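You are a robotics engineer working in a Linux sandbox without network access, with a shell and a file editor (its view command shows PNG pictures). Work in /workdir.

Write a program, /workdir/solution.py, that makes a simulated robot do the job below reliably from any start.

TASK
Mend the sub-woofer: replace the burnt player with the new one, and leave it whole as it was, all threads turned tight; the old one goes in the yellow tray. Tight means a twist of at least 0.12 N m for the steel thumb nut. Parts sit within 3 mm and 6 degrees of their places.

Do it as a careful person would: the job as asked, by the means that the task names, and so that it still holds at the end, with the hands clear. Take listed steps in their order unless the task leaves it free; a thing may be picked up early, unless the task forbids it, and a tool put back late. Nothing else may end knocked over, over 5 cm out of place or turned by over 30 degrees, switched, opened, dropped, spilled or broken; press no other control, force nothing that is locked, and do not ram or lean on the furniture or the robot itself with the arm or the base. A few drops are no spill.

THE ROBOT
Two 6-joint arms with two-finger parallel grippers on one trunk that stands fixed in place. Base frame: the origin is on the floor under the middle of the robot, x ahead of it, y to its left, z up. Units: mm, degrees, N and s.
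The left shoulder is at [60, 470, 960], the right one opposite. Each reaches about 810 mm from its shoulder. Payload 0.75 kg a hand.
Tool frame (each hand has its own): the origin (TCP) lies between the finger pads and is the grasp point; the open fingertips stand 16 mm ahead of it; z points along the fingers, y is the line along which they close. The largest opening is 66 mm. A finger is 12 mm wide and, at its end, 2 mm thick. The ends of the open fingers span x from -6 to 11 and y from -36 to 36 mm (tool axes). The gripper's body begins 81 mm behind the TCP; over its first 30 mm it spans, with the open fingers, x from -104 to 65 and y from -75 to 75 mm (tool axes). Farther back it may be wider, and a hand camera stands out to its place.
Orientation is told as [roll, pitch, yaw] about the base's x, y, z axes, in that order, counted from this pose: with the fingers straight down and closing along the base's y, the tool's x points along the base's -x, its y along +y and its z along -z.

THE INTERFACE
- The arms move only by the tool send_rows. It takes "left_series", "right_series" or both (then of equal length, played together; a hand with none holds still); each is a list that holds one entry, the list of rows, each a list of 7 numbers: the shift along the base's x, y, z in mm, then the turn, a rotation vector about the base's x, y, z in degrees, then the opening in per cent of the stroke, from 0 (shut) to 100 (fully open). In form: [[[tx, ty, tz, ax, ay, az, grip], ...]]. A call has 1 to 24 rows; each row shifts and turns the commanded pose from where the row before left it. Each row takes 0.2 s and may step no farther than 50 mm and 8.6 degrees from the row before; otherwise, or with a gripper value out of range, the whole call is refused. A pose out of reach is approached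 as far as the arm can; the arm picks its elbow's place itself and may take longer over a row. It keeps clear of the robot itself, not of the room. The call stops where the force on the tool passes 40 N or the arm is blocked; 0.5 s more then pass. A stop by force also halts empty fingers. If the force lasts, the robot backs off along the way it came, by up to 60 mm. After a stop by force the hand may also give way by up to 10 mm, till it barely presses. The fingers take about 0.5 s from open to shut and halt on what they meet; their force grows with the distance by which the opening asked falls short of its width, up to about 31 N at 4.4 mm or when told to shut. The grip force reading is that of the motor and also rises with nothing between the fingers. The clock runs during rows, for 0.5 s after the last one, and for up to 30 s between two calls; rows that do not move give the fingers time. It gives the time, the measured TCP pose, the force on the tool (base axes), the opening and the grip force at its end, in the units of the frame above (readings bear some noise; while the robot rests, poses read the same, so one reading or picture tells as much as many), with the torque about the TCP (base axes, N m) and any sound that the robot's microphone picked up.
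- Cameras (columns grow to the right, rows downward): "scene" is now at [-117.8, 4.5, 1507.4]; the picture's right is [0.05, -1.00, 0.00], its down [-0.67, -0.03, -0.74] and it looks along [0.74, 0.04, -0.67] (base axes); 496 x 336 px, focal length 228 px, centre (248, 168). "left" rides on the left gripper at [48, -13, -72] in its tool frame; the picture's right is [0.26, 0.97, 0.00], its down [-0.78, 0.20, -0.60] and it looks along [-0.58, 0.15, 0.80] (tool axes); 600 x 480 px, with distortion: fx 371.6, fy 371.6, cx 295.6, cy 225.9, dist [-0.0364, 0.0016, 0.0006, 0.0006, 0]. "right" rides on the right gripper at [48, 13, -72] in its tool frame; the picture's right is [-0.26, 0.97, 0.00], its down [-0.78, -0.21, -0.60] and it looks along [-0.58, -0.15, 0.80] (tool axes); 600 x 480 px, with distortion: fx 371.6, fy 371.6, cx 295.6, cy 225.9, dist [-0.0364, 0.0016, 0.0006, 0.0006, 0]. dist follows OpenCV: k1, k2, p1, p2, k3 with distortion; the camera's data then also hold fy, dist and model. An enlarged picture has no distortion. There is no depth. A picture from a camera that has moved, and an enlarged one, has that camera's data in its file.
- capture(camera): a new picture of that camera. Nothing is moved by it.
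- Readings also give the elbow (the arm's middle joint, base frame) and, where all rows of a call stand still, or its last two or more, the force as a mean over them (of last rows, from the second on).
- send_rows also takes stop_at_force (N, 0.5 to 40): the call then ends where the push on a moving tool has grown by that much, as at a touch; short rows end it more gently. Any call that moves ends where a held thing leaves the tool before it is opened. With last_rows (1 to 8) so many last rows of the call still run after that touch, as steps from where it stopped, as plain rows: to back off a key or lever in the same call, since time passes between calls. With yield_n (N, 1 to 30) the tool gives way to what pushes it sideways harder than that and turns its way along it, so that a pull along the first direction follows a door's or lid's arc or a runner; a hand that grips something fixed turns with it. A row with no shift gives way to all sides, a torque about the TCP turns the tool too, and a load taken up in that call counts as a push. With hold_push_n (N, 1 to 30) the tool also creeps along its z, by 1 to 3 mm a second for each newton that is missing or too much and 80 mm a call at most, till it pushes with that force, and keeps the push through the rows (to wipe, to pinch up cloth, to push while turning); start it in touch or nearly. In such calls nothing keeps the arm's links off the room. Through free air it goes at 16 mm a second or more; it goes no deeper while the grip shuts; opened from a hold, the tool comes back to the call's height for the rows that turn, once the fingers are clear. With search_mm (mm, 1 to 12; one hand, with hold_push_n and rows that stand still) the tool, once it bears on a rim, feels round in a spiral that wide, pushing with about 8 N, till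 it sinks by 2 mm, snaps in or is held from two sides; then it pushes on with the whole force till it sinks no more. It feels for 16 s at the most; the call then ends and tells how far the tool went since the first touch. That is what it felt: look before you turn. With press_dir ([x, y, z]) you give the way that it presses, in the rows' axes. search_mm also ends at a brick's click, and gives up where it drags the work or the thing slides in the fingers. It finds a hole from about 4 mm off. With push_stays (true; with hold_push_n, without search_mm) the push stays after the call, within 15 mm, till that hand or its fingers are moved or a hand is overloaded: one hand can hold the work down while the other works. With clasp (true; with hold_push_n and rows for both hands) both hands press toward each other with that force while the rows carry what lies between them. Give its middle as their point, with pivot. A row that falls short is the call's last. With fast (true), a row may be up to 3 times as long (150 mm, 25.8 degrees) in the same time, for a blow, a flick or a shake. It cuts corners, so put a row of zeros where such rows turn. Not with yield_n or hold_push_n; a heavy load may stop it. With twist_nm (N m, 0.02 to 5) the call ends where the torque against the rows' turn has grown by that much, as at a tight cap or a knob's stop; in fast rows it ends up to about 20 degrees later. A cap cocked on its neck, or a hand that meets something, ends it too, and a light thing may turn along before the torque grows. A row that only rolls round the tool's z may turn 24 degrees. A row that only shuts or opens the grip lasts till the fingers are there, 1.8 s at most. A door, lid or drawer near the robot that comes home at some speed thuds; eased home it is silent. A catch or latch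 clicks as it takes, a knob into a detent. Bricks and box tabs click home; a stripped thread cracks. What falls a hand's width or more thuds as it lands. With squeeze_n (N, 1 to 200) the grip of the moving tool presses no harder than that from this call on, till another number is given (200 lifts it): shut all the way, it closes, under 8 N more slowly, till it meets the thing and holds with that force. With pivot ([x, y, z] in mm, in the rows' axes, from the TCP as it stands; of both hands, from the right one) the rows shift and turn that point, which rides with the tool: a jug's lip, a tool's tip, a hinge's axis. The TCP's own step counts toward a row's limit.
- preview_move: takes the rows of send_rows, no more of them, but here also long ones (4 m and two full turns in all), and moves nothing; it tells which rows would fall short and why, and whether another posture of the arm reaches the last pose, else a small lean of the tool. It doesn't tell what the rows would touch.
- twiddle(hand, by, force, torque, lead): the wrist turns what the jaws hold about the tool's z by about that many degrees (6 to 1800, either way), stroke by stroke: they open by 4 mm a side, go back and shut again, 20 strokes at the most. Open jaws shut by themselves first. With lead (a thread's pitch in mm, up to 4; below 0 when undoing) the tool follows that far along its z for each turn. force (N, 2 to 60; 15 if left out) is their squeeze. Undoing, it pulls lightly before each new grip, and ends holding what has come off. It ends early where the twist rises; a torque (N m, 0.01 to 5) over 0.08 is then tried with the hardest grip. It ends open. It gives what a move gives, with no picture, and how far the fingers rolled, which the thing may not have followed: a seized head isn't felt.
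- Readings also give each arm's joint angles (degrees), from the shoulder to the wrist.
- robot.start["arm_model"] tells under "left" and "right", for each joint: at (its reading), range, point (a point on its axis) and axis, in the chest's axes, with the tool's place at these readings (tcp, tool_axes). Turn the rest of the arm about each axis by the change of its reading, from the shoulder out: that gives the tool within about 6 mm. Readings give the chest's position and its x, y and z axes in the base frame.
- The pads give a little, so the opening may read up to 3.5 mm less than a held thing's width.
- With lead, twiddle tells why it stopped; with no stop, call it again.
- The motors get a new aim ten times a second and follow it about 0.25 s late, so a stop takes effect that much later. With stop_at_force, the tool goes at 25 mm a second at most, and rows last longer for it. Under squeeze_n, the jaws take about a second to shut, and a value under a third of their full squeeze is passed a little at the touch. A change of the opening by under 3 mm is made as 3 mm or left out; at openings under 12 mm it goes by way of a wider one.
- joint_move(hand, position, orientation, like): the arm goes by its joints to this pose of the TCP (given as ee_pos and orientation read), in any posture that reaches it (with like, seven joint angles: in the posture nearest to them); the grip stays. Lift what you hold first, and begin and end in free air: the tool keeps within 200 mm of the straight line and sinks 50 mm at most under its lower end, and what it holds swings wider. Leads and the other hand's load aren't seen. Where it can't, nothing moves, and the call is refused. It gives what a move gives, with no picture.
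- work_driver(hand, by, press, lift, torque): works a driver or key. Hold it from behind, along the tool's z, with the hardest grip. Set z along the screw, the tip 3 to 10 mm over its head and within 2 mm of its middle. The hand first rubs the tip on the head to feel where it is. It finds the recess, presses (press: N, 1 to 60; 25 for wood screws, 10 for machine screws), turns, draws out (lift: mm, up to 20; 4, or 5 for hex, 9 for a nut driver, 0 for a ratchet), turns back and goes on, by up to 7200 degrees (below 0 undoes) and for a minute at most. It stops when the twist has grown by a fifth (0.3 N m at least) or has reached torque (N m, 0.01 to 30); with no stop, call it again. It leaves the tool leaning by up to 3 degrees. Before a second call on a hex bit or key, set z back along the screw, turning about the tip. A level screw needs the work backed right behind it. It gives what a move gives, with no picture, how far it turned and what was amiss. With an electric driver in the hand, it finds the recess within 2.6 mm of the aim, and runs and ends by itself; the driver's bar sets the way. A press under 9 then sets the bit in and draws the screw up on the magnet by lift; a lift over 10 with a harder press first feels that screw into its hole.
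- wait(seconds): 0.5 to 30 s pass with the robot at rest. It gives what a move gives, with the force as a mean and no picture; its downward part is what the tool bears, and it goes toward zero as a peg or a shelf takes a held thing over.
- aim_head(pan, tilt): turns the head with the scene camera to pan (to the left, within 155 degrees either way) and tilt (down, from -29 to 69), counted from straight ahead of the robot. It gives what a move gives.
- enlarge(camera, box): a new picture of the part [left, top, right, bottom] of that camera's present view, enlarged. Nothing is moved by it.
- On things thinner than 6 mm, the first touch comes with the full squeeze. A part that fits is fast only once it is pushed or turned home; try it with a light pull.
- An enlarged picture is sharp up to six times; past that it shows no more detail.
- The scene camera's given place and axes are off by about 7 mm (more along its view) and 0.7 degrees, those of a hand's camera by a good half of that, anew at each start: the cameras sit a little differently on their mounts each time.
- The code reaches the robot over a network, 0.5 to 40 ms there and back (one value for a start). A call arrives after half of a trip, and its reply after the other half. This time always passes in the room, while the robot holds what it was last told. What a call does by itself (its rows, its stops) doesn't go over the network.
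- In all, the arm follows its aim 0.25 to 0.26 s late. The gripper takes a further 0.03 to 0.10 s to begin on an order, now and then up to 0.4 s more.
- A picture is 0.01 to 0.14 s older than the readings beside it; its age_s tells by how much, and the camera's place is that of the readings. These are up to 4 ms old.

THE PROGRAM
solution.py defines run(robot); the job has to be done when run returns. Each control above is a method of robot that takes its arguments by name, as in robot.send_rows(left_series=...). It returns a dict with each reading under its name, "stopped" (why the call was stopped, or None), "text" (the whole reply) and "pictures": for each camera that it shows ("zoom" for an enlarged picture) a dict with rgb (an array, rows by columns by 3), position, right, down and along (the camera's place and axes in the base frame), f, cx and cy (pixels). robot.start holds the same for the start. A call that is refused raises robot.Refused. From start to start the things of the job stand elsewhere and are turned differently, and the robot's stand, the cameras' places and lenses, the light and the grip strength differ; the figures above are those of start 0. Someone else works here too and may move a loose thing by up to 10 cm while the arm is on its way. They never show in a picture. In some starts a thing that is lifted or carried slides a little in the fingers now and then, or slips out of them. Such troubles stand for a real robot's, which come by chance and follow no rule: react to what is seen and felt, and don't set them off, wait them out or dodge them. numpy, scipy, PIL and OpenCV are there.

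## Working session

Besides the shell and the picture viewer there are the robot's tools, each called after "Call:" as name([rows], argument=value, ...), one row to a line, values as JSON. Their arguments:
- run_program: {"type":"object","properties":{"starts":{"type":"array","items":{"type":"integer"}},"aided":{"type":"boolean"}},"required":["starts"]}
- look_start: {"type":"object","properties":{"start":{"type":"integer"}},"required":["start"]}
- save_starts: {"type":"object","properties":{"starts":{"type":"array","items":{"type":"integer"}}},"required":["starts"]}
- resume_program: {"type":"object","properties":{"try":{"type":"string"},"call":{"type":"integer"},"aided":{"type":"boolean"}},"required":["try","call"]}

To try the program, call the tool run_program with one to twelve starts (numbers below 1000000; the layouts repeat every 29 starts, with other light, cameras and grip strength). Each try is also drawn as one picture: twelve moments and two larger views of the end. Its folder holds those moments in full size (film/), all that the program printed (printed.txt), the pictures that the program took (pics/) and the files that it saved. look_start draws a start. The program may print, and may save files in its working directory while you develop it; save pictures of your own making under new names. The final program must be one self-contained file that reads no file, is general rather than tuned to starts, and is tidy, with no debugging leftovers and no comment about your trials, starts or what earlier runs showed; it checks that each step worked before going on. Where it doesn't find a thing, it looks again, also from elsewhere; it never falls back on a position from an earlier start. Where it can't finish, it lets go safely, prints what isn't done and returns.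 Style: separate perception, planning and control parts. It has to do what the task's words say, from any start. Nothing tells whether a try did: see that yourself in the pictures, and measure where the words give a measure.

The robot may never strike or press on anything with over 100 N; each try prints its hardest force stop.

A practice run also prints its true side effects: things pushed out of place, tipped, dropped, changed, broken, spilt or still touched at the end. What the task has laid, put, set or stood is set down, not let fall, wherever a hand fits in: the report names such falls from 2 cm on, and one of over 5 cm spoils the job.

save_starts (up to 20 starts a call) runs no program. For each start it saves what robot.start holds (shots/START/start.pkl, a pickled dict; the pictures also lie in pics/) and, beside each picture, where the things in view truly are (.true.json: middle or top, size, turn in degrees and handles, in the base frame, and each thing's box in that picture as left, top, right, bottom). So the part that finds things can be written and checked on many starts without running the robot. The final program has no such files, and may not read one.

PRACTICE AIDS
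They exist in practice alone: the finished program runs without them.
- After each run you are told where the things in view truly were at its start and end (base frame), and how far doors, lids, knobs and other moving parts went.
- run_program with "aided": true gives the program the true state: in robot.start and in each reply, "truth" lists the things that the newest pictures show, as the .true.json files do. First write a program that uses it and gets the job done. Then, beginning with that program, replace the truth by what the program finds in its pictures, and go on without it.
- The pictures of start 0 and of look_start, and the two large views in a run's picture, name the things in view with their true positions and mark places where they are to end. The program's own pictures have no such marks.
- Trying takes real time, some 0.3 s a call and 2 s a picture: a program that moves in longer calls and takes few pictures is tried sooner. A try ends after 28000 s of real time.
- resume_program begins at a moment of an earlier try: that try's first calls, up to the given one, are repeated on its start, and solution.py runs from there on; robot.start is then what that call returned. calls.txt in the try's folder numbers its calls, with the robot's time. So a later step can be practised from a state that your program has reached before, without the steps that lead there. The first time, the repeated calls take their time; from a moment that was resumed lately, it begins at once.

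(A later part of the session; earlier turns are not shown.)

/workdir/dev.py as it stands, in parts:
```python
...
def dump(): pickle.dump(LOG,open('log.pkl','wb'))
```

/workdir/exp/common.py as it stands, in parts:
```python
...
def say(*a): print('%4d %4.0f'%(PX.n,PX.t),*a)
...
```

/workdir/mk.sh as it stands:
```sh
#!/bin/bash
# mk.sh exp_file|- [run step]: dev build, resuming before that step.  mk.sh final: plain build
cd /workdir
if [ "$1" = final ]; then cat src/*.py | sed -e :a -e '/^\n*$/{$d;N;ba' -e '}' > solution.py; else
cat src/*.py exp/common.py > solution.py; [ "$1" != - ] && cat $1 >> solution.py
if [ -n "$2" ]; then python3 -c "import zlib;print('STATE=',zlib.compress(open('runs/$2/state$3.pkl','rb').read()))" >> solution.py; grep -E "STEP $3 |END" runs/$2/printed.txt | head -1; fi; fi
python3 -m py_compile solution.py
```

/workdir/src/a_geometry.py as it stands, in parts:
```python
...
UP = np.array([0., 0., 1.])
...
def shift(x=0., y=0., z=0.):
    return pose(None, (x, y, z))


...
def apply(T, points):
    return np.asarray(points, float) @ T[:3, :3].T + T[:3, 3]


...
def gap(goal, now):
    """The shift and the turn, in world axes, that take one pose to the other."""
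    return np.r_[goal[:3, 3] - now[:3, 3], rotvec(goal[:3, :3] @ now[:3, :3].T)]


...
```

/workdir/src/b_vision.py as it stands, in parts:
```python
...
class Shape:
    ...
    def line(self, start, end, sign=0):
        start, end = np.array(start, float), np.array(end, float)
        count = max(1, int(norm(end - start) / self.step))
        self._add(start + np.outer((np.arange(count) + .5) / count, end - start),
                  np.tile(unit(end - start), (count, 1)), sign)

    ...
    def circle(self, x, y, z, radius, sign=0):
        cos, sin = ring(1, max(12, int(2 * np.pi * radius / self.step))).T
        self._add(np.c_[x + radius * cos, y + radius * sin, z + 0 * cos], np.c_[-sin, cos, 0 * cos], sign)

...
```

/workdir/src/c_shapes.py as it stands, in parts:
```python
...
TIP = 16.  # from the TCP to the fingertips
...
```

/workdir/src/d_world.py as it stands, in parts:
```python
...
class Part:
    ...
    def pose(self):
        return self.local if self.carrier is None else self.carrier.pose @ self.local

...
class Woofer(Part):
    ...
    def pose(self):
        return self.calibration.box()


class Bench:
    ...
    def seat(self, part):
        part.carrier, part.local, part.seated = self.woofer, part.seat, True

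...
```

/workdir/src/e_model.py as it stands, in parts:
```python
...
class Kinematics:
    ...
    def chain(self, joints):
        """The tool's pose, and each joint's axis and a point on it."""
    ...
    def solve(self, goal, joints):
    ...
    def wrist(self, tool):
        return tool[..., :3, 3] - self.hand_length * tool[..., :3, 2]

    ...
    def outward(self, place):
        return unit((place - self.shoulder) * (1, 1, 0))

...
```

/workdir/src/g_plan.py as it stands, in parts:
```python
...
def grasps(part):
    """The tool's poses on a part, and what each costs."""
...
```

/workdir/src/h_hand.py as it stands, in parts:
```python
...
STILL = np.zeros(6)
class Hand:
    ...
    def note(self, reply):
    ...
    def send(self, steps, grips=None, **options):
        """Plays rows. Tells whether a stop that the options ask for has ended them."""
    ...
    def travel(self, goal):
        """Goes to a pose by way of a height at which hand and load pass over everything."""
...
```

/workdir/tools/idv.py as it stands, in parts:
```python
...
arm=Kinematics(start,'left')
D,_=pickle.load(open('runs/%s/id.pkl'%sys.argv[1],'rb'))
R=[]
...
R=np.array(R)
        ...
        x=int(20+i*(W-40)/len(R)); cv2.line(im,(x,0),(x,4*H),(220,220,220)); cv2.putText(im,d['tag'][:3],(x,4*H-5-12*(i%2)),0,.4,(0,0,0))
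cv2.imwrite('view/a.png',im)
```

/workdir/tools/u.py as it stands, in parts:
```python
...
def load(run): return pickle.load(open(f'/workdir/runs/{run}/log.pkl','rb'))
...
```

```bash
cd /workdir && cat > /tmp/r.py <<'E'
import sys; sys.argv=['','022_start0']; exec(open('tools/idv.py').read())
lag=R[:,0]-R[:,1]; Wr=np.array([np.r_[d['F'],d['T']] for d in D])
out=arm.outward(D[0]['read'][:3,3]); tan=np.cross(UP,out); B=np.array([out,tan,UP])
Wr=np.c_[Wr[:,:3]@B.T,Wr[:,3:]@B.T]
for i in range(len(D)): print(D[i]['tag'][:3],*np.round(100*lag[i,:5]).astype(int),'|',*np.round(Wr[i,:3],1),*np.round(100*Wr[i,3:5]).astype(int))
E
python3 /tmp/r.py
```

```text
sta 4 -34 71 62 -14 | -12.7 0.4 -1.7 -8 3
wai -3 15 11 54 2 | -6.2 -0.1 -0.4 -1 2
wai -3 18 9 53 2 | -2.7 0.0 0.4 -3 -3
wai -4 16 14 53 -1 | -2.5 0.2 0.3 -3 2
wai -4 16 14 53 -1 | -2.7 -0.0 -0.0 -1 -1
wai -4 16 16 53 -3 | -2.3 -0.1 0.0 -3 2
wai -4 16 18 53 -5 | -2.4 -0.3 -0.1 -1 -2
wai -5 18 15 53 -5 | -2.0 -0.0 0.2 0 -1
sti -5 18 15 53 -5 | -2.2 -0.2 0.3 -2 -3
sti -6 14 25 53 -10 | -2.0 -0.1 0.1 0 -1
sti -6 14 25 53 -10 | -2.0 -0.2 0.3 -1 -1
sti -6 14 26 53 -12 | -1.8 0.1 0.0 -5 -2
sti -6 14 28 53 -14 | -1.4 -0.0 0.0 2 3
sti -6 14 28 53 -14 | -1.6 -0.1 0.2 1 1
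sti -6 15 30 53 -16 | -1.6 0.0 0.3 -3 1
sti -6 15 30 53 -16 | -1.5 0.1 0.2 1 1
tin -7 17 26 53 -14 | -1.7 0.1 0.1 -1 1
tin -8 15 31 53 -17 | -1.4 -0.0 0.3 -3 0
tin -5 21 20 45 -7 | -1.3 0.2 0.1 -1 -2
tin -5 21 22 45 -8 | -1.3 0.0 0.2 -1 7
tin -5 21 22 45 -9 | -1.2 -0.2 0.2 1 2
tin -5 21 25 45 -12 | -1.2 -0.1 -0.1 -4 -2
tin -5 22 25 45 -12 | -1.4 0.0 0.4 -1 0
tin -5 21 25 45 -12 | -1.4 -0.1 -0.0 -2 2
tin -5 22 27 45 -14 | -1.2 -0.2 0.3 1 -1
tin -5 22 27 45 -14 | -1.0 -0.0 0.0 -6 0
sti -5 22 27 45 -14 | -1.1 -0.1 0.2 -2 -1
sti -6 20 32 45 -17 | -1.2 0.0 0.2 -6 0
sti -6 20 32 45 -17 | -0.8 0.1 0.4 0 1
sti -8 28 16 51 -2 | -0.8 0.1 -0.2 -2 1
sti -8 28 18 51 -4 | -0.9 -0.0 0.1 -4 2
sti -9 31 14 51 -2 | -0.7 -0.3 0.0 -5 1
fas -7 26 87 47 -42 | -7.7 0.3 -3.0 -1 -18
wai -10 36 56 55 -27 | -6.9 -0.1 -2.6 -2 -11
fas -8 18 45 51 -20 | 7.4 -0.1 2.0 0 17
wai -7 29 32 49 -3 | 6.6 -0.1 1.8 1 17
fas -9 28 99 53 -48 | -7.1 0.4 -3.2 -2 -18
wai -7 26 87 47 -42 | -6.3 0.0 -2.7 -1 -18
fas -5 21 10 46 3 | 6.1 0.1 2.0 -3 17
wai -7 26 11 51 6 | 5.3 0.1 2.0 0 16
fas -4 26 111 45 -52 | -6.3 0.3 -3.1 -1 -22
wai -9 30 91 53 -42 | -5.3 -0.1 -2.6 -2 -11
fas -5 10 42 46 -17 | 6.6 -0.2 2.3 2 16
wai -8 13 45 51 -15 | 5.8 -0.0 1.9 1 16
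fas -9 29 69 47 -28 | -7.2 0.2 -3.0 -3 -17
wai -13 25 69 55 -29 | -3.8 -0.1 -1.6 -3 -4
fas -11 16 36 51 -8 | 6.9 -0.2 2.1 3 23
wai -11 12 49 51 -18 | 6.2 0.1 1.9 -4 19
fas -12 19 107 53 -47 | -6.9 -0.1 -3.3 -1 -17
wai -6 21 96 47 -46 | -5.3 -0.2 -2.6 -3 -10
fas -11 15 4 54 10 | 6.2 -0.2 2.4 -1 16
wai -8 17 10 45 8 | 4.9 0.0 2.0 0 18
fas -13 19 114 53 -55 | -6.8 0.3 -3.0 -4 -20
wai -8 14 114 47 -57 | -5.9 0.0 -2.7 0 -15
fas -13 11 19 54 -1 | 5.8 -0.0 2.3 -3 19
wai -10 13 25 46 -3 | 5.0 -0.1 2.1 0 13
j4 -9 11 33 46 -21 | 3.8 0.1 1.5 2 11
j4 -10 16 42 51 -38 | 7.0 -0.2 2.3 -2 22
j4 -8 18 37 35 -37 | -1.2 0.2 -0.4 -4 -10
j4 -13 17 59 39 -48 | 7.5 -0.2 1.7 -5 12
j4 -13 13 69 38 -65 | 7.0 0.1 1.8 -8 12
j4 -12 6 86 39 -64 | 8.4 -0.1 1.6 -5 17
j4 -9 13 75 31 -41 | 4.4 0.0 0.9 -3 9
j4 -9 15 71 31 -28 | -4.4 0.5 -0.9 -6 -9
j4 -12 11 77 39 -23 | -4.5 0.3 -1.2 -6 -5
j4 -9 20 32 33 16 | -8.2 0.3 -2.0 -6 -5
j4 -8 18 55 24 -23 | 8.4 0.2 2.0 -9 18
j4 -9 16 61 24 -14 | 6.0 0.3 1.4 -6 13
j4 -9 11 61 26 -12 | -9.6 -0.1 -2.4 -3 -18
j4 -9 15 50 25 7 | -9.1 0.4 -2.3 -7 -14
j4 -5 13 53 16 -12 | 3.4 0.4 1.5 -5 20
j4 -5 13 55 16 -26 | 3.9 0.4 1.6 -4 16
j4 -4 15 53 16 -38 | 6.6 0.1 2.0 -6 19
j4 -4 8 127 21 -59 | 1.9 -0.0 -0.3 6 -20
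j4 -4 8 124 21 -67 | -6.0 -0.0 -2.6 4 -17
j4 -3 5 128 21 -81 | 6.5 -0.2 1.0 4 20
j3 -2 3 134 9 -85 | 9.4 0.0 1.8 5 15
j3 -2 3 132 -3 -83 | 1.0 -0.0 -1.0 7 -8
j3 -1 1 139 21 -89 | 2.5 0.0 -0.2 12 5
j3 -1 -3 149 9 -95 | 8.6 -0.2 1.4 9 18
j3 -1 -1 145 -3 -93 | 4.8 0.0 0.7 6 12
j3 0 -3 153 9 -99 | 4.6 -0.0 0.0 8 -12
j3 0 -3 151 21 -97 | -0.4 0.3 -1.5 4 -9
j3 0 -4 148 33 -93 | 0.3 0.1 -0.9 4 -12
j3 0 1 136 45 -86 | -6.8 -0.2 -2.3 5 -17
j3 -3 7 99 13 -48 | -8.5 0.2 -2.5 -9 -16
j3 -2 8 92 25 -42 | -8.0 0.1 -2.5 -12 -13
j3 -3 6 86 39 -48 | -9.6 -0.1 -2.4 -5 -19
j3 -4 4 88 51 -48 | -8.9 0.2 -2.2 -8 -17
j3 -3 8 78 63 -42 | -7.8 -0.3 -2.5 -4 -15
j3 -4 4 78 25 -40 | -7.9 0.2 -1.8 -3 -17
j3 -4 9 69 13 -34 | -7.0 -0.1 -1.8 -4 -15
j3 -4 10 66 3 -32 | -0.8 0.1 -0.7 7 -13
j3 -4 6 73 -9 -34 | -7.2 -0.1 -1.9 6 -17
j3 -4 7 66 -21 -29 | -6.8 0.1 -2.0 4 -17
j3 -2 -2 85 39 -42 | 2.2 -0.0 0.5 7 7
```

```bash
cd /workdir && cat > /tmp/r.py <<'E'
import sys; sys.argv=['','022_start0']; exec(open('tools/idv.py').read())
ims=[]
for run in ('021_start0','022_start0'):
    D,_=pickle.load(open('runs/%s/id.pkl'%run,'rb')); R=[]
    for d in D:
        q=arm.solve(d['read'],d['q']); qa=arm.solve(d['aim'],q); tool,ax,pt=arm.chain(q); w=arm.wrist(tool)
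        tau=np.r_[np.cross(ax[:3],w-pt[:3])@d['F']/1000,ax[3:]@d['T']]
        R.append((q,qa,tau,d['q']))
    R=np.array(R); print((R[:,3]-R[:,0]).mean(0),(R[:,3]-R[:,0]).std(0))
    W,H=1300,125; im=np.full((H*4,W,3),255,np.uint8)
    for r,(j,kp) in enumerate(((1,110),(2,130),(3,45),(4,45))):
        lag=R[:,3,j]-(R[:,3,j]-R[:,0,j]).mean()-R[:,1,j]; t=np.degrees(R[:,2,j]/kp)
        for v,c in ((lag,(255,0,0)),(t,(0,160,0)),(lag-t,(0,0,255))):
            p=np.c_[20+np.arange(len(R))*(W-40)/len(R),r*H+H*.6-v*36].astype(np.int32); cv2.polylines(im,[p],False,c,1,cv2.LINE_AA)
            for x in p: cv2.circle(im,tuple(map(int,x)),2,c,-1)
        cv2.putText(im,'j%d'%j,(0,r*H+15),0,.5,(0,0,0)); cv2.line(im,(0,int(r*H+H*.6)),(W,int(r*H+H*.6)),(200,200,200))
    for i,d in enumerate(D):
        if i==0 or d['tag']!=D[i-1]['tag']:
            x=int(20+i*(W-40)/len(R)); cv2.line(im,(x,0),(x,4*H),(220,220,220)); cv2.putText(im,d['tag'][:3],(x,4*H-5-12*(i%2)),0,.4,(0,0,0))
    ims.append(im)
cv2.imwrite('view/a.png',np.vstack(ims))
E
python3 /tmp/r.py
```

```text
[-0.01 -0.07  0.09  0.04 -0.03  0.02] [0.03 0.05 0.08 0.03 0.07 0.04]
[-0.   -0.06  0.09  0.01 -0.02  0.01] [0.03 0.04 0.07 0.04 0.06 0.04]
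```

View /workdir/view/a.png

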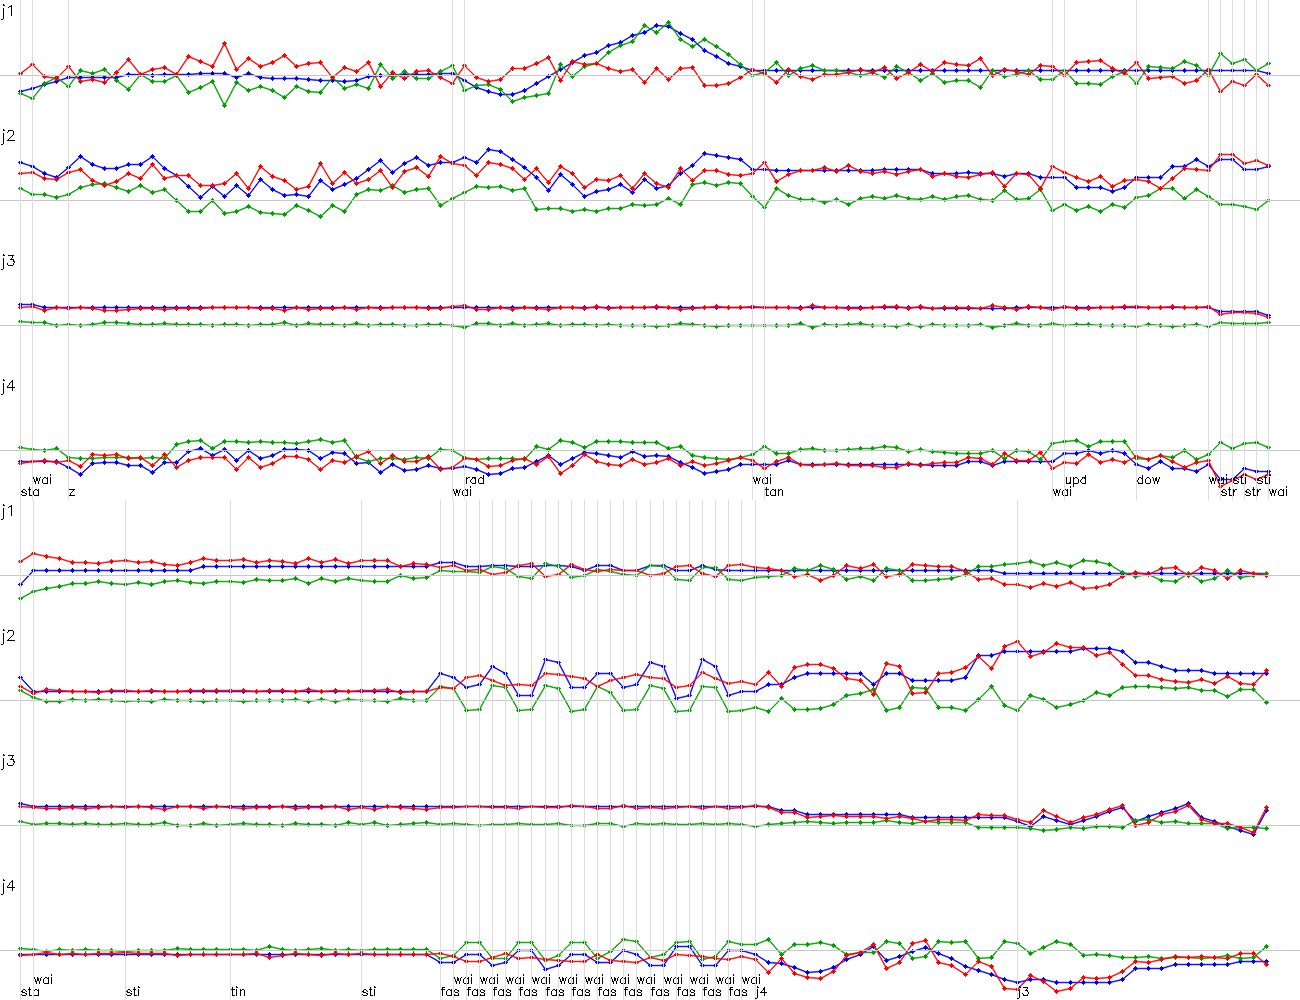

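```bash
cd /workdir
cat > exp/id.py <<'E'
STOP=6
def after(job):
    h=job.hands['left']; D=[]
    for part in (job.bench.nuts[1],job.bench.knobs[0]):
        hold=grasps(part)[0][0]
        h.travel(shift(z=50)@job.bench.woofer.pose@part.seat@hold)
        out=h.arm.outward(h.read[:3,3]); tan=np.cross(UP,out); B=np.array([out,tan,UP]); a0=apply(h.aim,TIP*UP)
        def rec(tag): D.append(dict(tag=tag,aim=B@(apply(h.aim,TIP*UP)-a0),read=B@(apply(h.read,TIP*UP)-a0),F=B@np.array(PX.last.get('left_mean force',h.force))))
        def go(rows,tag,**k): h.send([np.r_[r,np.zeros(6-len(r))] for r in rows],**k); rec(tag)
        def wait(s): h.note(PX.wait(seconds=s)); rec('wait')
        rec('start')
        for _ in range(3): go([8*UP,STILL,-8*UP,STILL,STILL],'b')
        for name,d in (('tan',.6*tan),('rad',.6*out)):
            for sg,m in ((1,5),(-1,10),(1,5)):
                for _ in range(m): go([8*UP+sg*d,STILL,-8*UP,STILL,STILL],name)
        for _ in range(2):
            for _ in range(4): go([-4*UP,STILL,STILL],'dn')
            go([12*UP,12*UP,STILL,-8*UP,STILL,STILL],'up')
        wait(10); wait(20)
    pickle.dump(D,open('id.pkl','wb'))
E
cat > tools/idc.py <<'E'
import sys,pickle,cv2,numpy as np
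D=pickle.load(open('runs/%s/id.pkl'%sys.argv[1],'rb')); A,R,F=(np.array([d[k] for d in D]) for k in ('aim','read','F'))
W,H=1300,260; im=np.full((H*3,W,3),255,np.uint8); X=20+np.arange(len(R))*(W-40)/len(R)
for r,(n,sc,g) in enumerate((('rad',22,1),('tan',22,1),('z',5,5))):
    for k in range(-5,6): y=int(r*H+H/2-k*g*sc); cv2.line(im,(0,y),(W,y),(225,225,225) if k else (150,150,150))
    for v,c in ((R[:,r]*sc,(255,0,0)),(A[:,r]*sc,(0,0,255)),(F[:,r]*g*sc/4,(0,170,0))):
        p=np.c_[X,r*H+H/2-v].astype(np.int32); cv2.polylines(im,[p],False,c,1,cv2.LINE_AA)
        for x in p: cv2.circle(im,tuple(map(int,x)),2,c,-1)
    cv2.putText(im,'%s grid %d mm / 4 N'%(n,g),(0,r*H+15),0,.5,(0,0,0))
for i,d in enumerate(D):
    if i==0 or d['tag']!=D[i-1]['tag']: x=int(X[i]); cv2.line(im,(x,0),(x,3*H),(220,220,220)); cv2.putText(im,d['tag'][:3],(x,3*H-5-12*(i%2)),0,.4,(0,0,0))
cv2.imwrite('view/a.png',im)
E
./mk.sh exp/id.py 019_start0 6
```

```text
 268  338 END
```

Call:
resume_program(try="019_start0", call=268)

```text
start 0: the program ran to its end; ended at 566 s after 112 calls; force stops 0; side effects: sub cabinet was pushed out of place; picture: runs/023_start0/film.png
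truly, at the start (base frame, mm): new player middle [597.0, -63.0, 756.0], turned 128.0 degrees; sub-woofer face panel middle [495.0, 100.0, 870.0], turned -90.0 degrees; black control knob middle [419.0, 138.0, 890.0], turned -90.0 degrees; black control knob middle [455.0, 138.0, 890.0], turned -90.0 degrees; black control knob middle [491.0, 138.0, 890.0], turned -90.0 degrees; burnt player middle [465.0, 62.0, 866.0], turned -90.0 degrees; yellow tray top [383.0, -103.0, 744.0], turned 105.0 degrees; small sub-woofer middle [495.0, 100.0, 817.0], turned -90.0 degrees; yellow tray middle [383.0, -103.0, 751.0], turned 105.0 degrees
truly, at the end (base frame, mm): new player middle [597.0, -63.0, 756.0], turned 128.0 degrees; clamp frame middle [412.0, 113.0, 861.0], turned -88.0 degrees; steel thumb nut middle [359.0, 110.0, 871.0], turned -87.0 degrees; sub-woofer face panel middle [391.0, 369.0, 760.0], turned 1.0 degrees; burnt player middle [411.0, 113.0, 866.0], turned -88.0 degrees; yellow tray top [383.0, -103.0, 744.0], turned 105.0 degrees; small sub-woofer middle [440.0, 152.0, 817.0], turned -87.0 degrees; yellow tray middle [383.0, -103.0, 751.0], turned 105.0 degrees; rear right speaker middle [575.0, 475.0, 792.0], turned -90.0 degrees; sub-woofer leaflet middle [759.0, 217.0, 873.0], turned -98.0 degrees
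 268    0 END
```

```bash
cd /workdir && rm -f view/a.png && python3 tools/idc.py 023_start0
```

```text
(no output)
```

View /workdir/view/a.png

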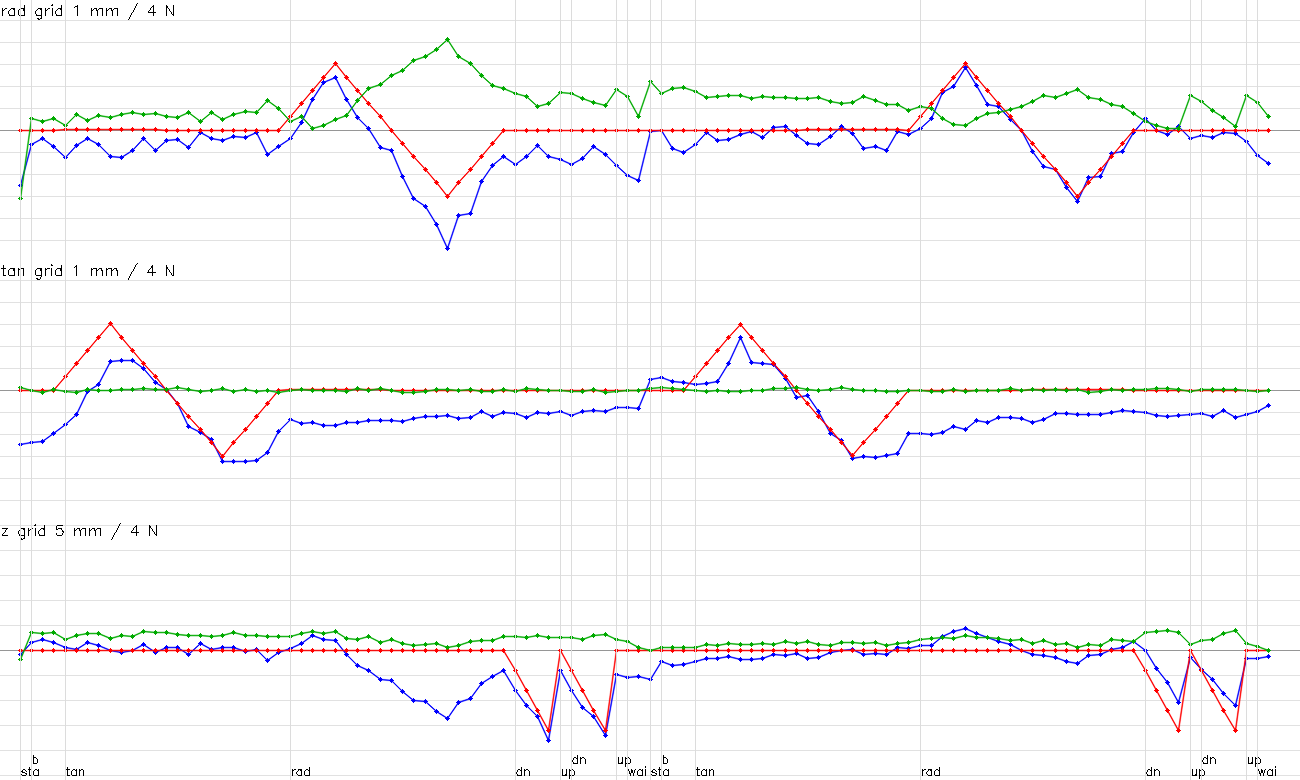

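```bash
cd /workdir && awk '($1>=181&&$1<=191)||($1>=232&&$1<=245)||($1>=207&&$1<=215)' runs/019_start0/rows.txt | sed 's/left joints.*//; s/  */ /g' | cut -c1-170; awk '($1>=322&&$1<=328)||($1>=478&&$1<=483)' runs/020_start0/rows.txt | sed 's/  */ /g'
```

```text
181 238.0 l 7 [ 0.5 -0.8 -15.4 -0. -0. 0.1] tip [ -1.5 36.7 150.7] F [ 0.4 -0.5 1.7] Tz 0.01 w 33.0 lag [-0.8 1.1 -3.7 0.1 0.4 -0.4] 
182 239.4 l 4 [-0.9 1.2 -3.7 0.1 0.4 -0.4] tip [ -2.5 38.4 147. ] F [-2.6 1.7 1. ] Tz 0.05 w 33.0 lag [-0.8 0.7 -3.7 0.2 0.5 -0.3] 
183 240.3 l 1 [0. 0. 0. 0. 0. 0.] tip [ -2.7 37.5 147.4] F [ 0.1 -0.8 1.8] Tz 0.05 w 17.0 lag [ 0.3 0.8 -0.4 0. 0.1 0. ] 
184 241.1 l 1 [ 1.1 -0.8 7.5 -0.3 -0.4 -0. ] tip [ -3.2 37.7 147.5] F [ -4.7 4.5 -10.7] Tz 0.01 w 17.0 lag [ 1.8 -0.1 7. -0.4 -0.5 -0. ] 
185 241.8 l 1 [0. 0. 3. 0. 0. 0.] tip [ -4.5 38.8 147.2] F [ -4.3 2.5 -12.7] Tz 0.00 w 17.0 lag [ 3. -1.1 10.2 -0.7 -0.9 -0.1] 
186 242.5 l 1 [0. 0. 3. 0. 0. 0.] tip [ -6.4 40. 147.5] F [ -8.8 6.4 -17. ] Tz 0.01 w 17.0 lag [ 4.7 -2.2 12.9 -1. -1.4 -0.1] 
187 243.3 l 1 [0. 0. 3. 0. 0. 0.] tip [ -6.7 39.4 148.3] F [ -8.4 4.9 -17.3] Tz 0.01 w 17.0 lag [ 5. -1.6 15.1 -1.1 -1.7 -0.1] 
188 244.0 l 1 [ 1. -1. 3. -0.3 -0.6 -0. ] tip [ -6.8 39.3 148.3] F [ -5.4 3.1 -16.1] Tz -0.01 w 17.0 lag [ 6. -2.5 18.1 -1.5 -2.3 0.1] 
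189 244.9 l 1 [0. 0. 3. 0. 0. 0.] tip [ -5.5 38.9 152.2] F [-4.6 4.1 -5.8] Tz -0.02 w 17.0 lag [ 4.8 -2.1 17.2 -1.4 -2.2 0.1] 
190 245.6 l 1 [ 1. -0.7 3. -0.3 -0.5 0.1] tip [ -5.6 38.9 153.6] F [-1.4 1.5 -5.5] Tz 0.00 w 17.0 lag [ 5.9 -2.8 18.7 -1.9 -2.8 0.1] 
191 246.4 l 1 [ 1. -0.7 3. -0.4 -0.6 0.1] tip [ -1.3 36.2 162.9] F [ 2.3 -1.8 -3.6] Tz 0.01 w 17.0 lag [ 3. -0.9 12.7 -1.1 -1.7 0.3] 
207 264.8 l 1 [-0.8 -0. -2. 0. 0.2 -0.2] tip [134. 174.5 11.1] F [-3.8 -0.1 2.2] Tz -0.04 w 17.0 lag [ -3.6 1.2 -13.5 0.5 1.3 0. ] 
208 265.6 l 1 [-0.6 0. -2. 0.1 0.2 0.1] tip [132.6 174.7 8.2] F [-9. 2.2 1.5] Tz 0.04 w 17.0 lag [ -3. 1.1 -12.6 0.4 0.9 0.2] 
209 266.3 l 1 [ 0.3 -0. -2. -0. -0.1 0.1] tip [132.6 175. 6.1] F [-8.4 2.7 1.7] Tz 0.04 w 17.0 lag [ -2.8 0.8 -12.6 0.4 0.7 0.3] 
210 267.1 l 1 [ 0.3 -0.3 -2. -0. -0.2 0.1] tip [135.2 174.1 6.2] F [-1.6 0.7 2.5] Tz -0.07 w 17.0 lag [ -4.9 1.3 -14.6 0.5 1.3 -0. ] 
211 267.8 l 1 [-1. 0.4 -2. 0.1 0.2 -0.1] tip [135.1 174.2 4.8] F [-6.9 1.3 4.2] Tz 0.06 w 17.0 lag [ -5.9 1.6 -15.2 0.6 1.4 -0.1] 
212 268.5 l 1 [-1. 0.3 -2. 0.1 0.2 -0.1] tip [135.2 174.2 4.8] F [-0.2 -0.4 6.4] Tz 0.03 w 17.0 lag [ -6.9 2. -17.2 0.7 1.6 -0.2] 
213 269.3 l 1 [ 0. 0. -2. 0. 0. 0.] tip [135.3 174.2 4.7] F [-1.5 0.9 9.8] Tz 0.05 w 17.0 lag [ -7. 2. -19.1 0.7 1.6 -0.2] 
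214 270.8 l 5 [ 7. -2. 19.1 -0.7 -1.6 0.2] tip [135.3 174. 4.7] F [ 5.6 -2.2 -3.7] Tz 0.01 w 17.0 lag [-0. 0.1 -0. -0.1 0. 0. ] 
215 271.8 l 1 [0. 0. 0. 0. 0. 0.] tip [135.1 174.2 4.9] F [-0.1 -0.1 -3.5] Tz 0.03 w 33.0 lag [ 0.2 0. -0.2 -0.1 -0.1 0. ] 
232 297.8 l 6 [ 0.3 -0.3 -11.8 0.1 0.1 -0. ] tip [ 61.8 -1.2 149.3] F [ 1.6 -0.9 -0.2] Tz 0.00 w 65.9 lag [ 0.4 -0.3 -5.9 0.1 0.3 -0. ] 
233 299.3 l 5 [ 0.1 -0.1 -6.3 0.1 0.4 -0. ] tip [ 62.9 -1.6 147.5] F [-3.6 3.9 0.4] Tz 0.00 w 65.9 lag [ -0.5 -0.1 -10.4 0.4 0.9 -0.1] 
234 300.6 l 4 [-0.7 0. -4.1 0.3 0.6 -0. ] tip [ 61.6 -1.4 142.9] F [-6.1 3.8 -0.6] Tz -0.03 w 65.9 lag [ -0.2 -0.2 -10. 0.4 0.8 -0.1] 
235 301.6 l 1 [0. 0. 0. 0. 0. 0.] tip [ 61.9 -1.1 142.8] F [ 4.5 -2.9 2.7] Tz -0.03 w 57.3 lag [-0.3 -0.3 0.1 0. 0.1 0. ] 
236 302.4 l 1 [ 0.9 -0.6 8.1 -0.3 -0.4 -0. ] tip [ 61.9 -1.2 142.9] F [-1.8 0.9 -6.2] Tz -0.03 w 57.3 lag [ 0.6 -0.8 8.1 -0.3 -0.3 -0. ] 
237 303.1 l 1 [0. 0. 3. 0. 0. 0.] tip [ 61.3 -0.6 143.1] F [-11. 8.5 -13.8] Tz 0.02 w 57.3 lag [ 1.1 -1.4 10.9 -0.6 -0.6 -0.3] 
238 303.9 l 1 [0. 0. 3. 0. 0. 0.] tip [ 60.6 0.8 143.7] F [-11.3 8.5 -15.2] Tz 0.03 w 57.3 lag [ 1.8 -2.6 13.2 -0.8 -0.9 -0.6] 
239 304.6 l 1 [ 0.7 -1. 3. -0.2 -0.2 -0.2] tip [ 60.5 0.7 144. ] F [ -9.3 7.5 -14.4] Tz 0.12 w 57.3 lag [ 2.5 -3.5 15.9 -1.2 -1.4 -0.8] 
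240 305.3 l 1 [0. 0. 3. 0. 0. 0.] tip [ 60.3 0.8 144.5] F [-12.1 8.6 -16.9] Tz 0.08 w 57.3 lag [ 2.7 -3.5 18.4 -1.3 -1.5 -0.8] 
241 306.1 l 1 [0. 0. 3. 0. 0. 0.] tip [ 61.4 -1.8 151.8] F [-1.4 1.3 -5.2] Tz 0.04 w 57.3 lag [ 1.5 -1. 14.1 -0.9 -1.1 -0. ] 
242 306.8 l 1 [ 0.2 0.5 3. -0.1 -0.2 0.1] tip [ 61.4 -1.7 153.7] F [ 0.9 0.8 -4.7] Tz 0.01 w 57.3 lag [ 1.6 -0.6 15.2 -1.1 -1.3 0.1] 
243 307.6 l 1 [ 0.2 0.4 3. -0.2 -0.2 0.1] tip [ 62.2 -2.1 155.5] F [ 1.8 -0.6 -5.1] Tz -0.03 w 57.3 lag [ 1.1 0.1 16.5 -1.2 -1.5 0.4] 
244 308.3 l 1 [-0.3 0.6 3. -0.1 -0.2 0.2] tip [ 62. -1.9 157.1] F [ 4.1 -3.2 -5.3] Tz -0.03 w 57.3 lag [ 1. 0.5 17.9 -1.3 -1.7 0.3] 
245 309.1 l 1 [-0.2 0.5 3. -0.1 -0.2 0.1] tip [ 62.6 -2.2 163.3] F [11.8 -8.7 -1.1] Tz -0.01 w 57.3 lag [ 0.4 1.2 14.7 -1. -1.2 0.4] 
322 495.9 l 4 [-1. 3.2 0. 0.3 0.3 -0.2] tip [-83.2 -36.6 130.1] F [ 3.5 -3.6 -1.2] Tz 0.01 w 26.6 lag [ 0.8 0.5 1.5 -0.1 -0. -0.2]
323 497.2 l 4 [ 1.5 -0.7 3. -0.4 -0.3 -0.2] tip [-81.1 -37.3 131.7] F [ 2.4 -2.4 -2.7] Tz -0.02 w 26.6 lag [ 0.3 0.4 2.9 -0.3 -0.1 0.1]
324 498.6 l 4 [-0.5 -0.1 1.4 -0.2 -0.1 0.3] tip [-81.8 -37.7 133.2] F [ 1.8 -2.2 -3.3] Tz -0.01 w 26.6 lag [ 0.5 0.6 2.9 -0.2 -0.1 0.2]
325 504.9 l 18 [0. 0. 0. 0. 0. 0.] tip [-82.5 -37. 134.4] F [ 2.7 -3.9 1.9] Tz -0.01 w 19.8 lag [ 0.6 -0.7 -1.2 -0. -0.3 0.3]
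326 505.8 l 1 [ 1. -1.1 7.4 -0.4 -0.3 0. ] tip [-83.6 -35.1 134.9] F [ 0.1 0.7 -10.9] Tz 0.02 w 19.8 lag [ 2.6 -3.4 5.6 -1.1 -0.9 -0.1]
327 506.9 l 3 [-2.6 3.4 -5.6 1.1 0.9 0.1] tip [-83.6 -35.1 134.9] F [-0.2 -0.7 -7.9] Tz 0.01 w 19.8 lag [-0. 0. 0. -0. 0.1 -0.2]
328 507.9 l 1 [0. 0. 0. 0. 0. 0.] tip [-83.8 -35.3 135.1] F [ 0.6 -1.4 -2.2] Tz -0.06 w 26.9 lag [ 0.2 0.1 -0.2 0. -0. -0.1]
478 796.0 l 4 [ 0.4 -0.4 1.6 -0.1 -0.1 0. ] tip [ 24.1 -37.2 133.1] F [-2.2 1.9 -1.2] Tz 0.01 w 26.9 lag [-0.4 0.3 0.7 0.2 -0.1 -0.1]
479 802.5 l 18 [0. 0. 0. 0. 0. 0.] tip [ 22.8 -38.9 135.3] F [ 2. -1.9 4.8] Tz -0.03 w 19.2 lag [ 1.2 1.7 -2.2 0. -0.2 0.3]
480 803.2 l 1 [ 0.9 -0.8 7.9 -0.3 -0.4 0. ] tip [ 22.7 -39. 135.4] F [-7.8 5.2 -9. ] Tz 0.02 w 19.2 lag [ 2.3 1. 5.6 -0.4 -0.6 0.2]
481 804.0 l 1 [0. 0. 3. 0. 0. 0.] tip [ 22.5 -38.5 135.8] F [ -8.7 7. -13.2] Tz -0.02 w 19.2 lag [ 2.4 0.6 8.2 -0.6 -0.8 0.1]
482 805.1 l 3 [-2.4 -0.6 -8.2 0.6 0.8 -0.1] tip [ 22.6 -38.8 135.5] F [-5.5 4.4 -2.9] Tz 0.00 w 19.2 lag [-0.1 0.3 0.3 -0. 0.1 0.1]
483 806.1 l 1 [0. 0. 0. 0. 0. 0.] tip [ 22.6 -38.8 135.5] F [-6.2 4. -1.3] Tz -0.01 w 27.2 lag [-0.1 0.3 0.3 -0. 0.1 0.1]
```

```bash
cd /workdir
cat > exp/id.py <<'E'
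STOP=0
def after(job):
    h=job.hands['left']
    def go(rows,tag,**k): h.send([np.r_[r,np.zeros(6-len(r))] for r in rows],**k); say(tag,gap(h.aim,h.read),h.joints,h.force)
    go([STILL]*3,'still'); go([8*UP,-16*UP,STILL,10*UP,STILL,-2*UP,STILL],'wig')
    h.note(PX.wait(seconds=20)); go([STILL]*3,'still')
    def roll():
        r=np.r_[0,0,0,22*h.aim[:3,2]]
        go([r]*4+[STILL]*2,'+88'); go([-r]*8+[STILL]*2,'-88'); go([r]*4+[STILL]*2,'0')
    roll()
    go([3*UP]*5,'stop',stop_at_force=.5)
    go([STILL]*3,'still'); go([8*UP,-16*UP,STILL,10*UP,STILL,-2*UP,STILL],'wig')
    h.note(PX.wait(seconds=20)); go([STILL]*3,'still')
    roll()
E
./mk.sh exp/id.py
```

```text
(no output)
```

Call:
run_program(starts=[0], aided=true)

```text
start 0: the program ran to its end; ended at 63 s after 15 calls; force stops 0; side effects: none; picture: runs/024_start0/film.png
truly, at the start (base frame, mm): new player middle [597.0, -63.0, 756.0], turned 128.0 degrees; sub-woofer face panel middle [495.0, 100.0, 870.0], turned -90.0 degrees; black control knob middle [419.0, 138.0, 890.0], turned -90.0 degrees; black control knob middle [455.0, 138.0, 890.0], turned -90.0 degrees; black control knob middle [491.0, 138.0, 890.0], turned -90.0 degrees; burnt player middle [465.0, 62.0, 866.0], turned -90.0 degrees; yellow tray top [383.0, -103.0, 744.0], turned 105.0 degrees; small sub-woofer middle [495.0, 100.0, 817.0], turned -90.0 degrees; yellow tray middle [383.0, -103.0, 751.0], turned 105.0 degrees
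truly, at the end (base frame, mm): new player middle [597.0, -63.0, 756.0], turned 128.0 degrees; sub-woofer face panel middle [495.0, 100.0, 870.0], turned -90.0 degrees; black control knob middle [419.0, 138.0, 890.0], turned -90.0 degrees; black control knob middle [455.0, 138.0, 890.0], turned -90.0 degrees; black control knob middle [491.0, 138.0, 890.0], turned -90.0 degrees; burnt player middle [465.0, 62.0, 866.0], turned -90.0 degrees; yellow tray top [383.0, -103.0, 744.0], turned 105.0 degrees; small sub-woofer middle [495.0, 100.0, 817.0], turned -90.0 degrees; yellow tray middle [383.0, -103.0, 751.0], turned 105.0 degrees
   0    0 END
   1    1 still [ 0.2  0.1  0.  -0.  -0.1 -0. ] [50.3  6.9 82.   0.  91.9 50. ] [ 1.2 -1.3  0.3]
   2    3 wig [ 0.8 -0.6  1.6 -0.2 -0.2  0. ] [50.3  6.9 82.2  0.  91.8 50. ] [-1.1 -0.2 -0.6]
   4   25 still [ 0.4 -0.2  0.6  0.1 -0.1 -0. ] [50.2  6.9 82.1  0.1 91.8 50. ] [-0.1 -0.6 -0.5]
   5   27 +88 [ 1.  -0.8 -1.3 -0.1 -1.4 -0. ] [ 49.8   7.4  81.1   0.9  93.3 -38.4] [-3.7  5.  -4. ]
   6   29 -88 [ 0.3 -1.1  0.9 -1.3  0.2  0.3] [ 50.7   7.3  81.6  -1.   92.7 138.1] [-2.9  5.  -3. ]
   7   31 0 [-0.2  1.6  2.  -0.2 -0.1  0. ] [50.4  7.3 81.8 -0.1 91.8 50.2] [ 3.9 -5.7  2.5]
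   8   32   ! stopped in row 2 (left hand): the force on the tool changed by as much as was asked; the commanded pose now lies on the row's line, as far along as the tool got stopped in row 2 (left hand): the force on the tool changed by as much as was asked; the commanded pose now lies on the row's line, as far along as the tool got
   8   32 stop [0. 0. 0. 0. 0. 0.] [50.4  7.3 81.9 -0.1 91.6 50.1] [ 3.3 -5.   2.5]
   9   33 still [ 0.3 -0.2  0.6 -0.  -0.1 -0. ] [50.4  7.3 82.  -0.1 91.6 50.1] [ 4.1 -4.5  2.6]
  10   35 wig [ 1.  -1.5  2.7 -0.3 -0.3  0. ] [50.4  7.3 82.4 -0.1 91.6 50.1] [-0.9 -0.3 -1.1]
  12   57 still [ 0.5 -1.   0.2 -0.  -0.1 -0. ] [50.3  7.1 82.2  0.  91.6 50.1] [ 0.5 -1.1 -0.2]
  13   58 +88 [ 1.8 -3.1 -2.1  0.1 -1.4  0.2] [ 49.7   7.3  81.5   1.   92.9 -38.6] [-5.1  5.1 -2.8]
  14   61 -88 [ 0.8 -2.8 -0.9 -1.3  0.3  0.2] [ 50.8   7.3  81.7  -1.1  92.5 138.3] [-4.5  5.5 -3.5]
  15   63 0 [ 0.  -0.8  1.3 -0.1 -0.2 -0.1] [50.3  7.3 82.1  0.  91.5 50.2] [ 1.5 -2.1  0. ]
```

```bash
cd /workdir
cat tools/show.py; rm -f view/a.jpg; python3 tools/show.py 020_start0 384 388 && cp view/a.jpg /tmp/1.jpg && python3 tools/show.py 019_start0 101 247 && python3 -c "
import cv2,numpy as np
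a,b=cv2.imread('/tmp/1.jpg'),cv2.imread('view/a.jpg'); w=min(a.shape[1],b.shape[1]); cv2.imwrite('view/a.jpg',np.vstack([a[:,:w],b[:,:w]])); print(a.shape,b.shape)"
```

```text
exec(open('/workdir/tools/v.py').read())
# show.py run call call ... : pictures at (or last before) these calls with their fits
L=loadn(sys.argv[1]); S=[[l for l in L if l['n']<=int(n)][-1] for n in sys.argv[2:]]
mont([shown(l) for l in S],min(len(S),3 if len(S)!=4 else 2),sc=.75 if len(S)>2 else 1,labels=['%d %s'%(l['n'],l['tag']) for l in S])
(479, 1200, 3) (480, 1200, 3)
```

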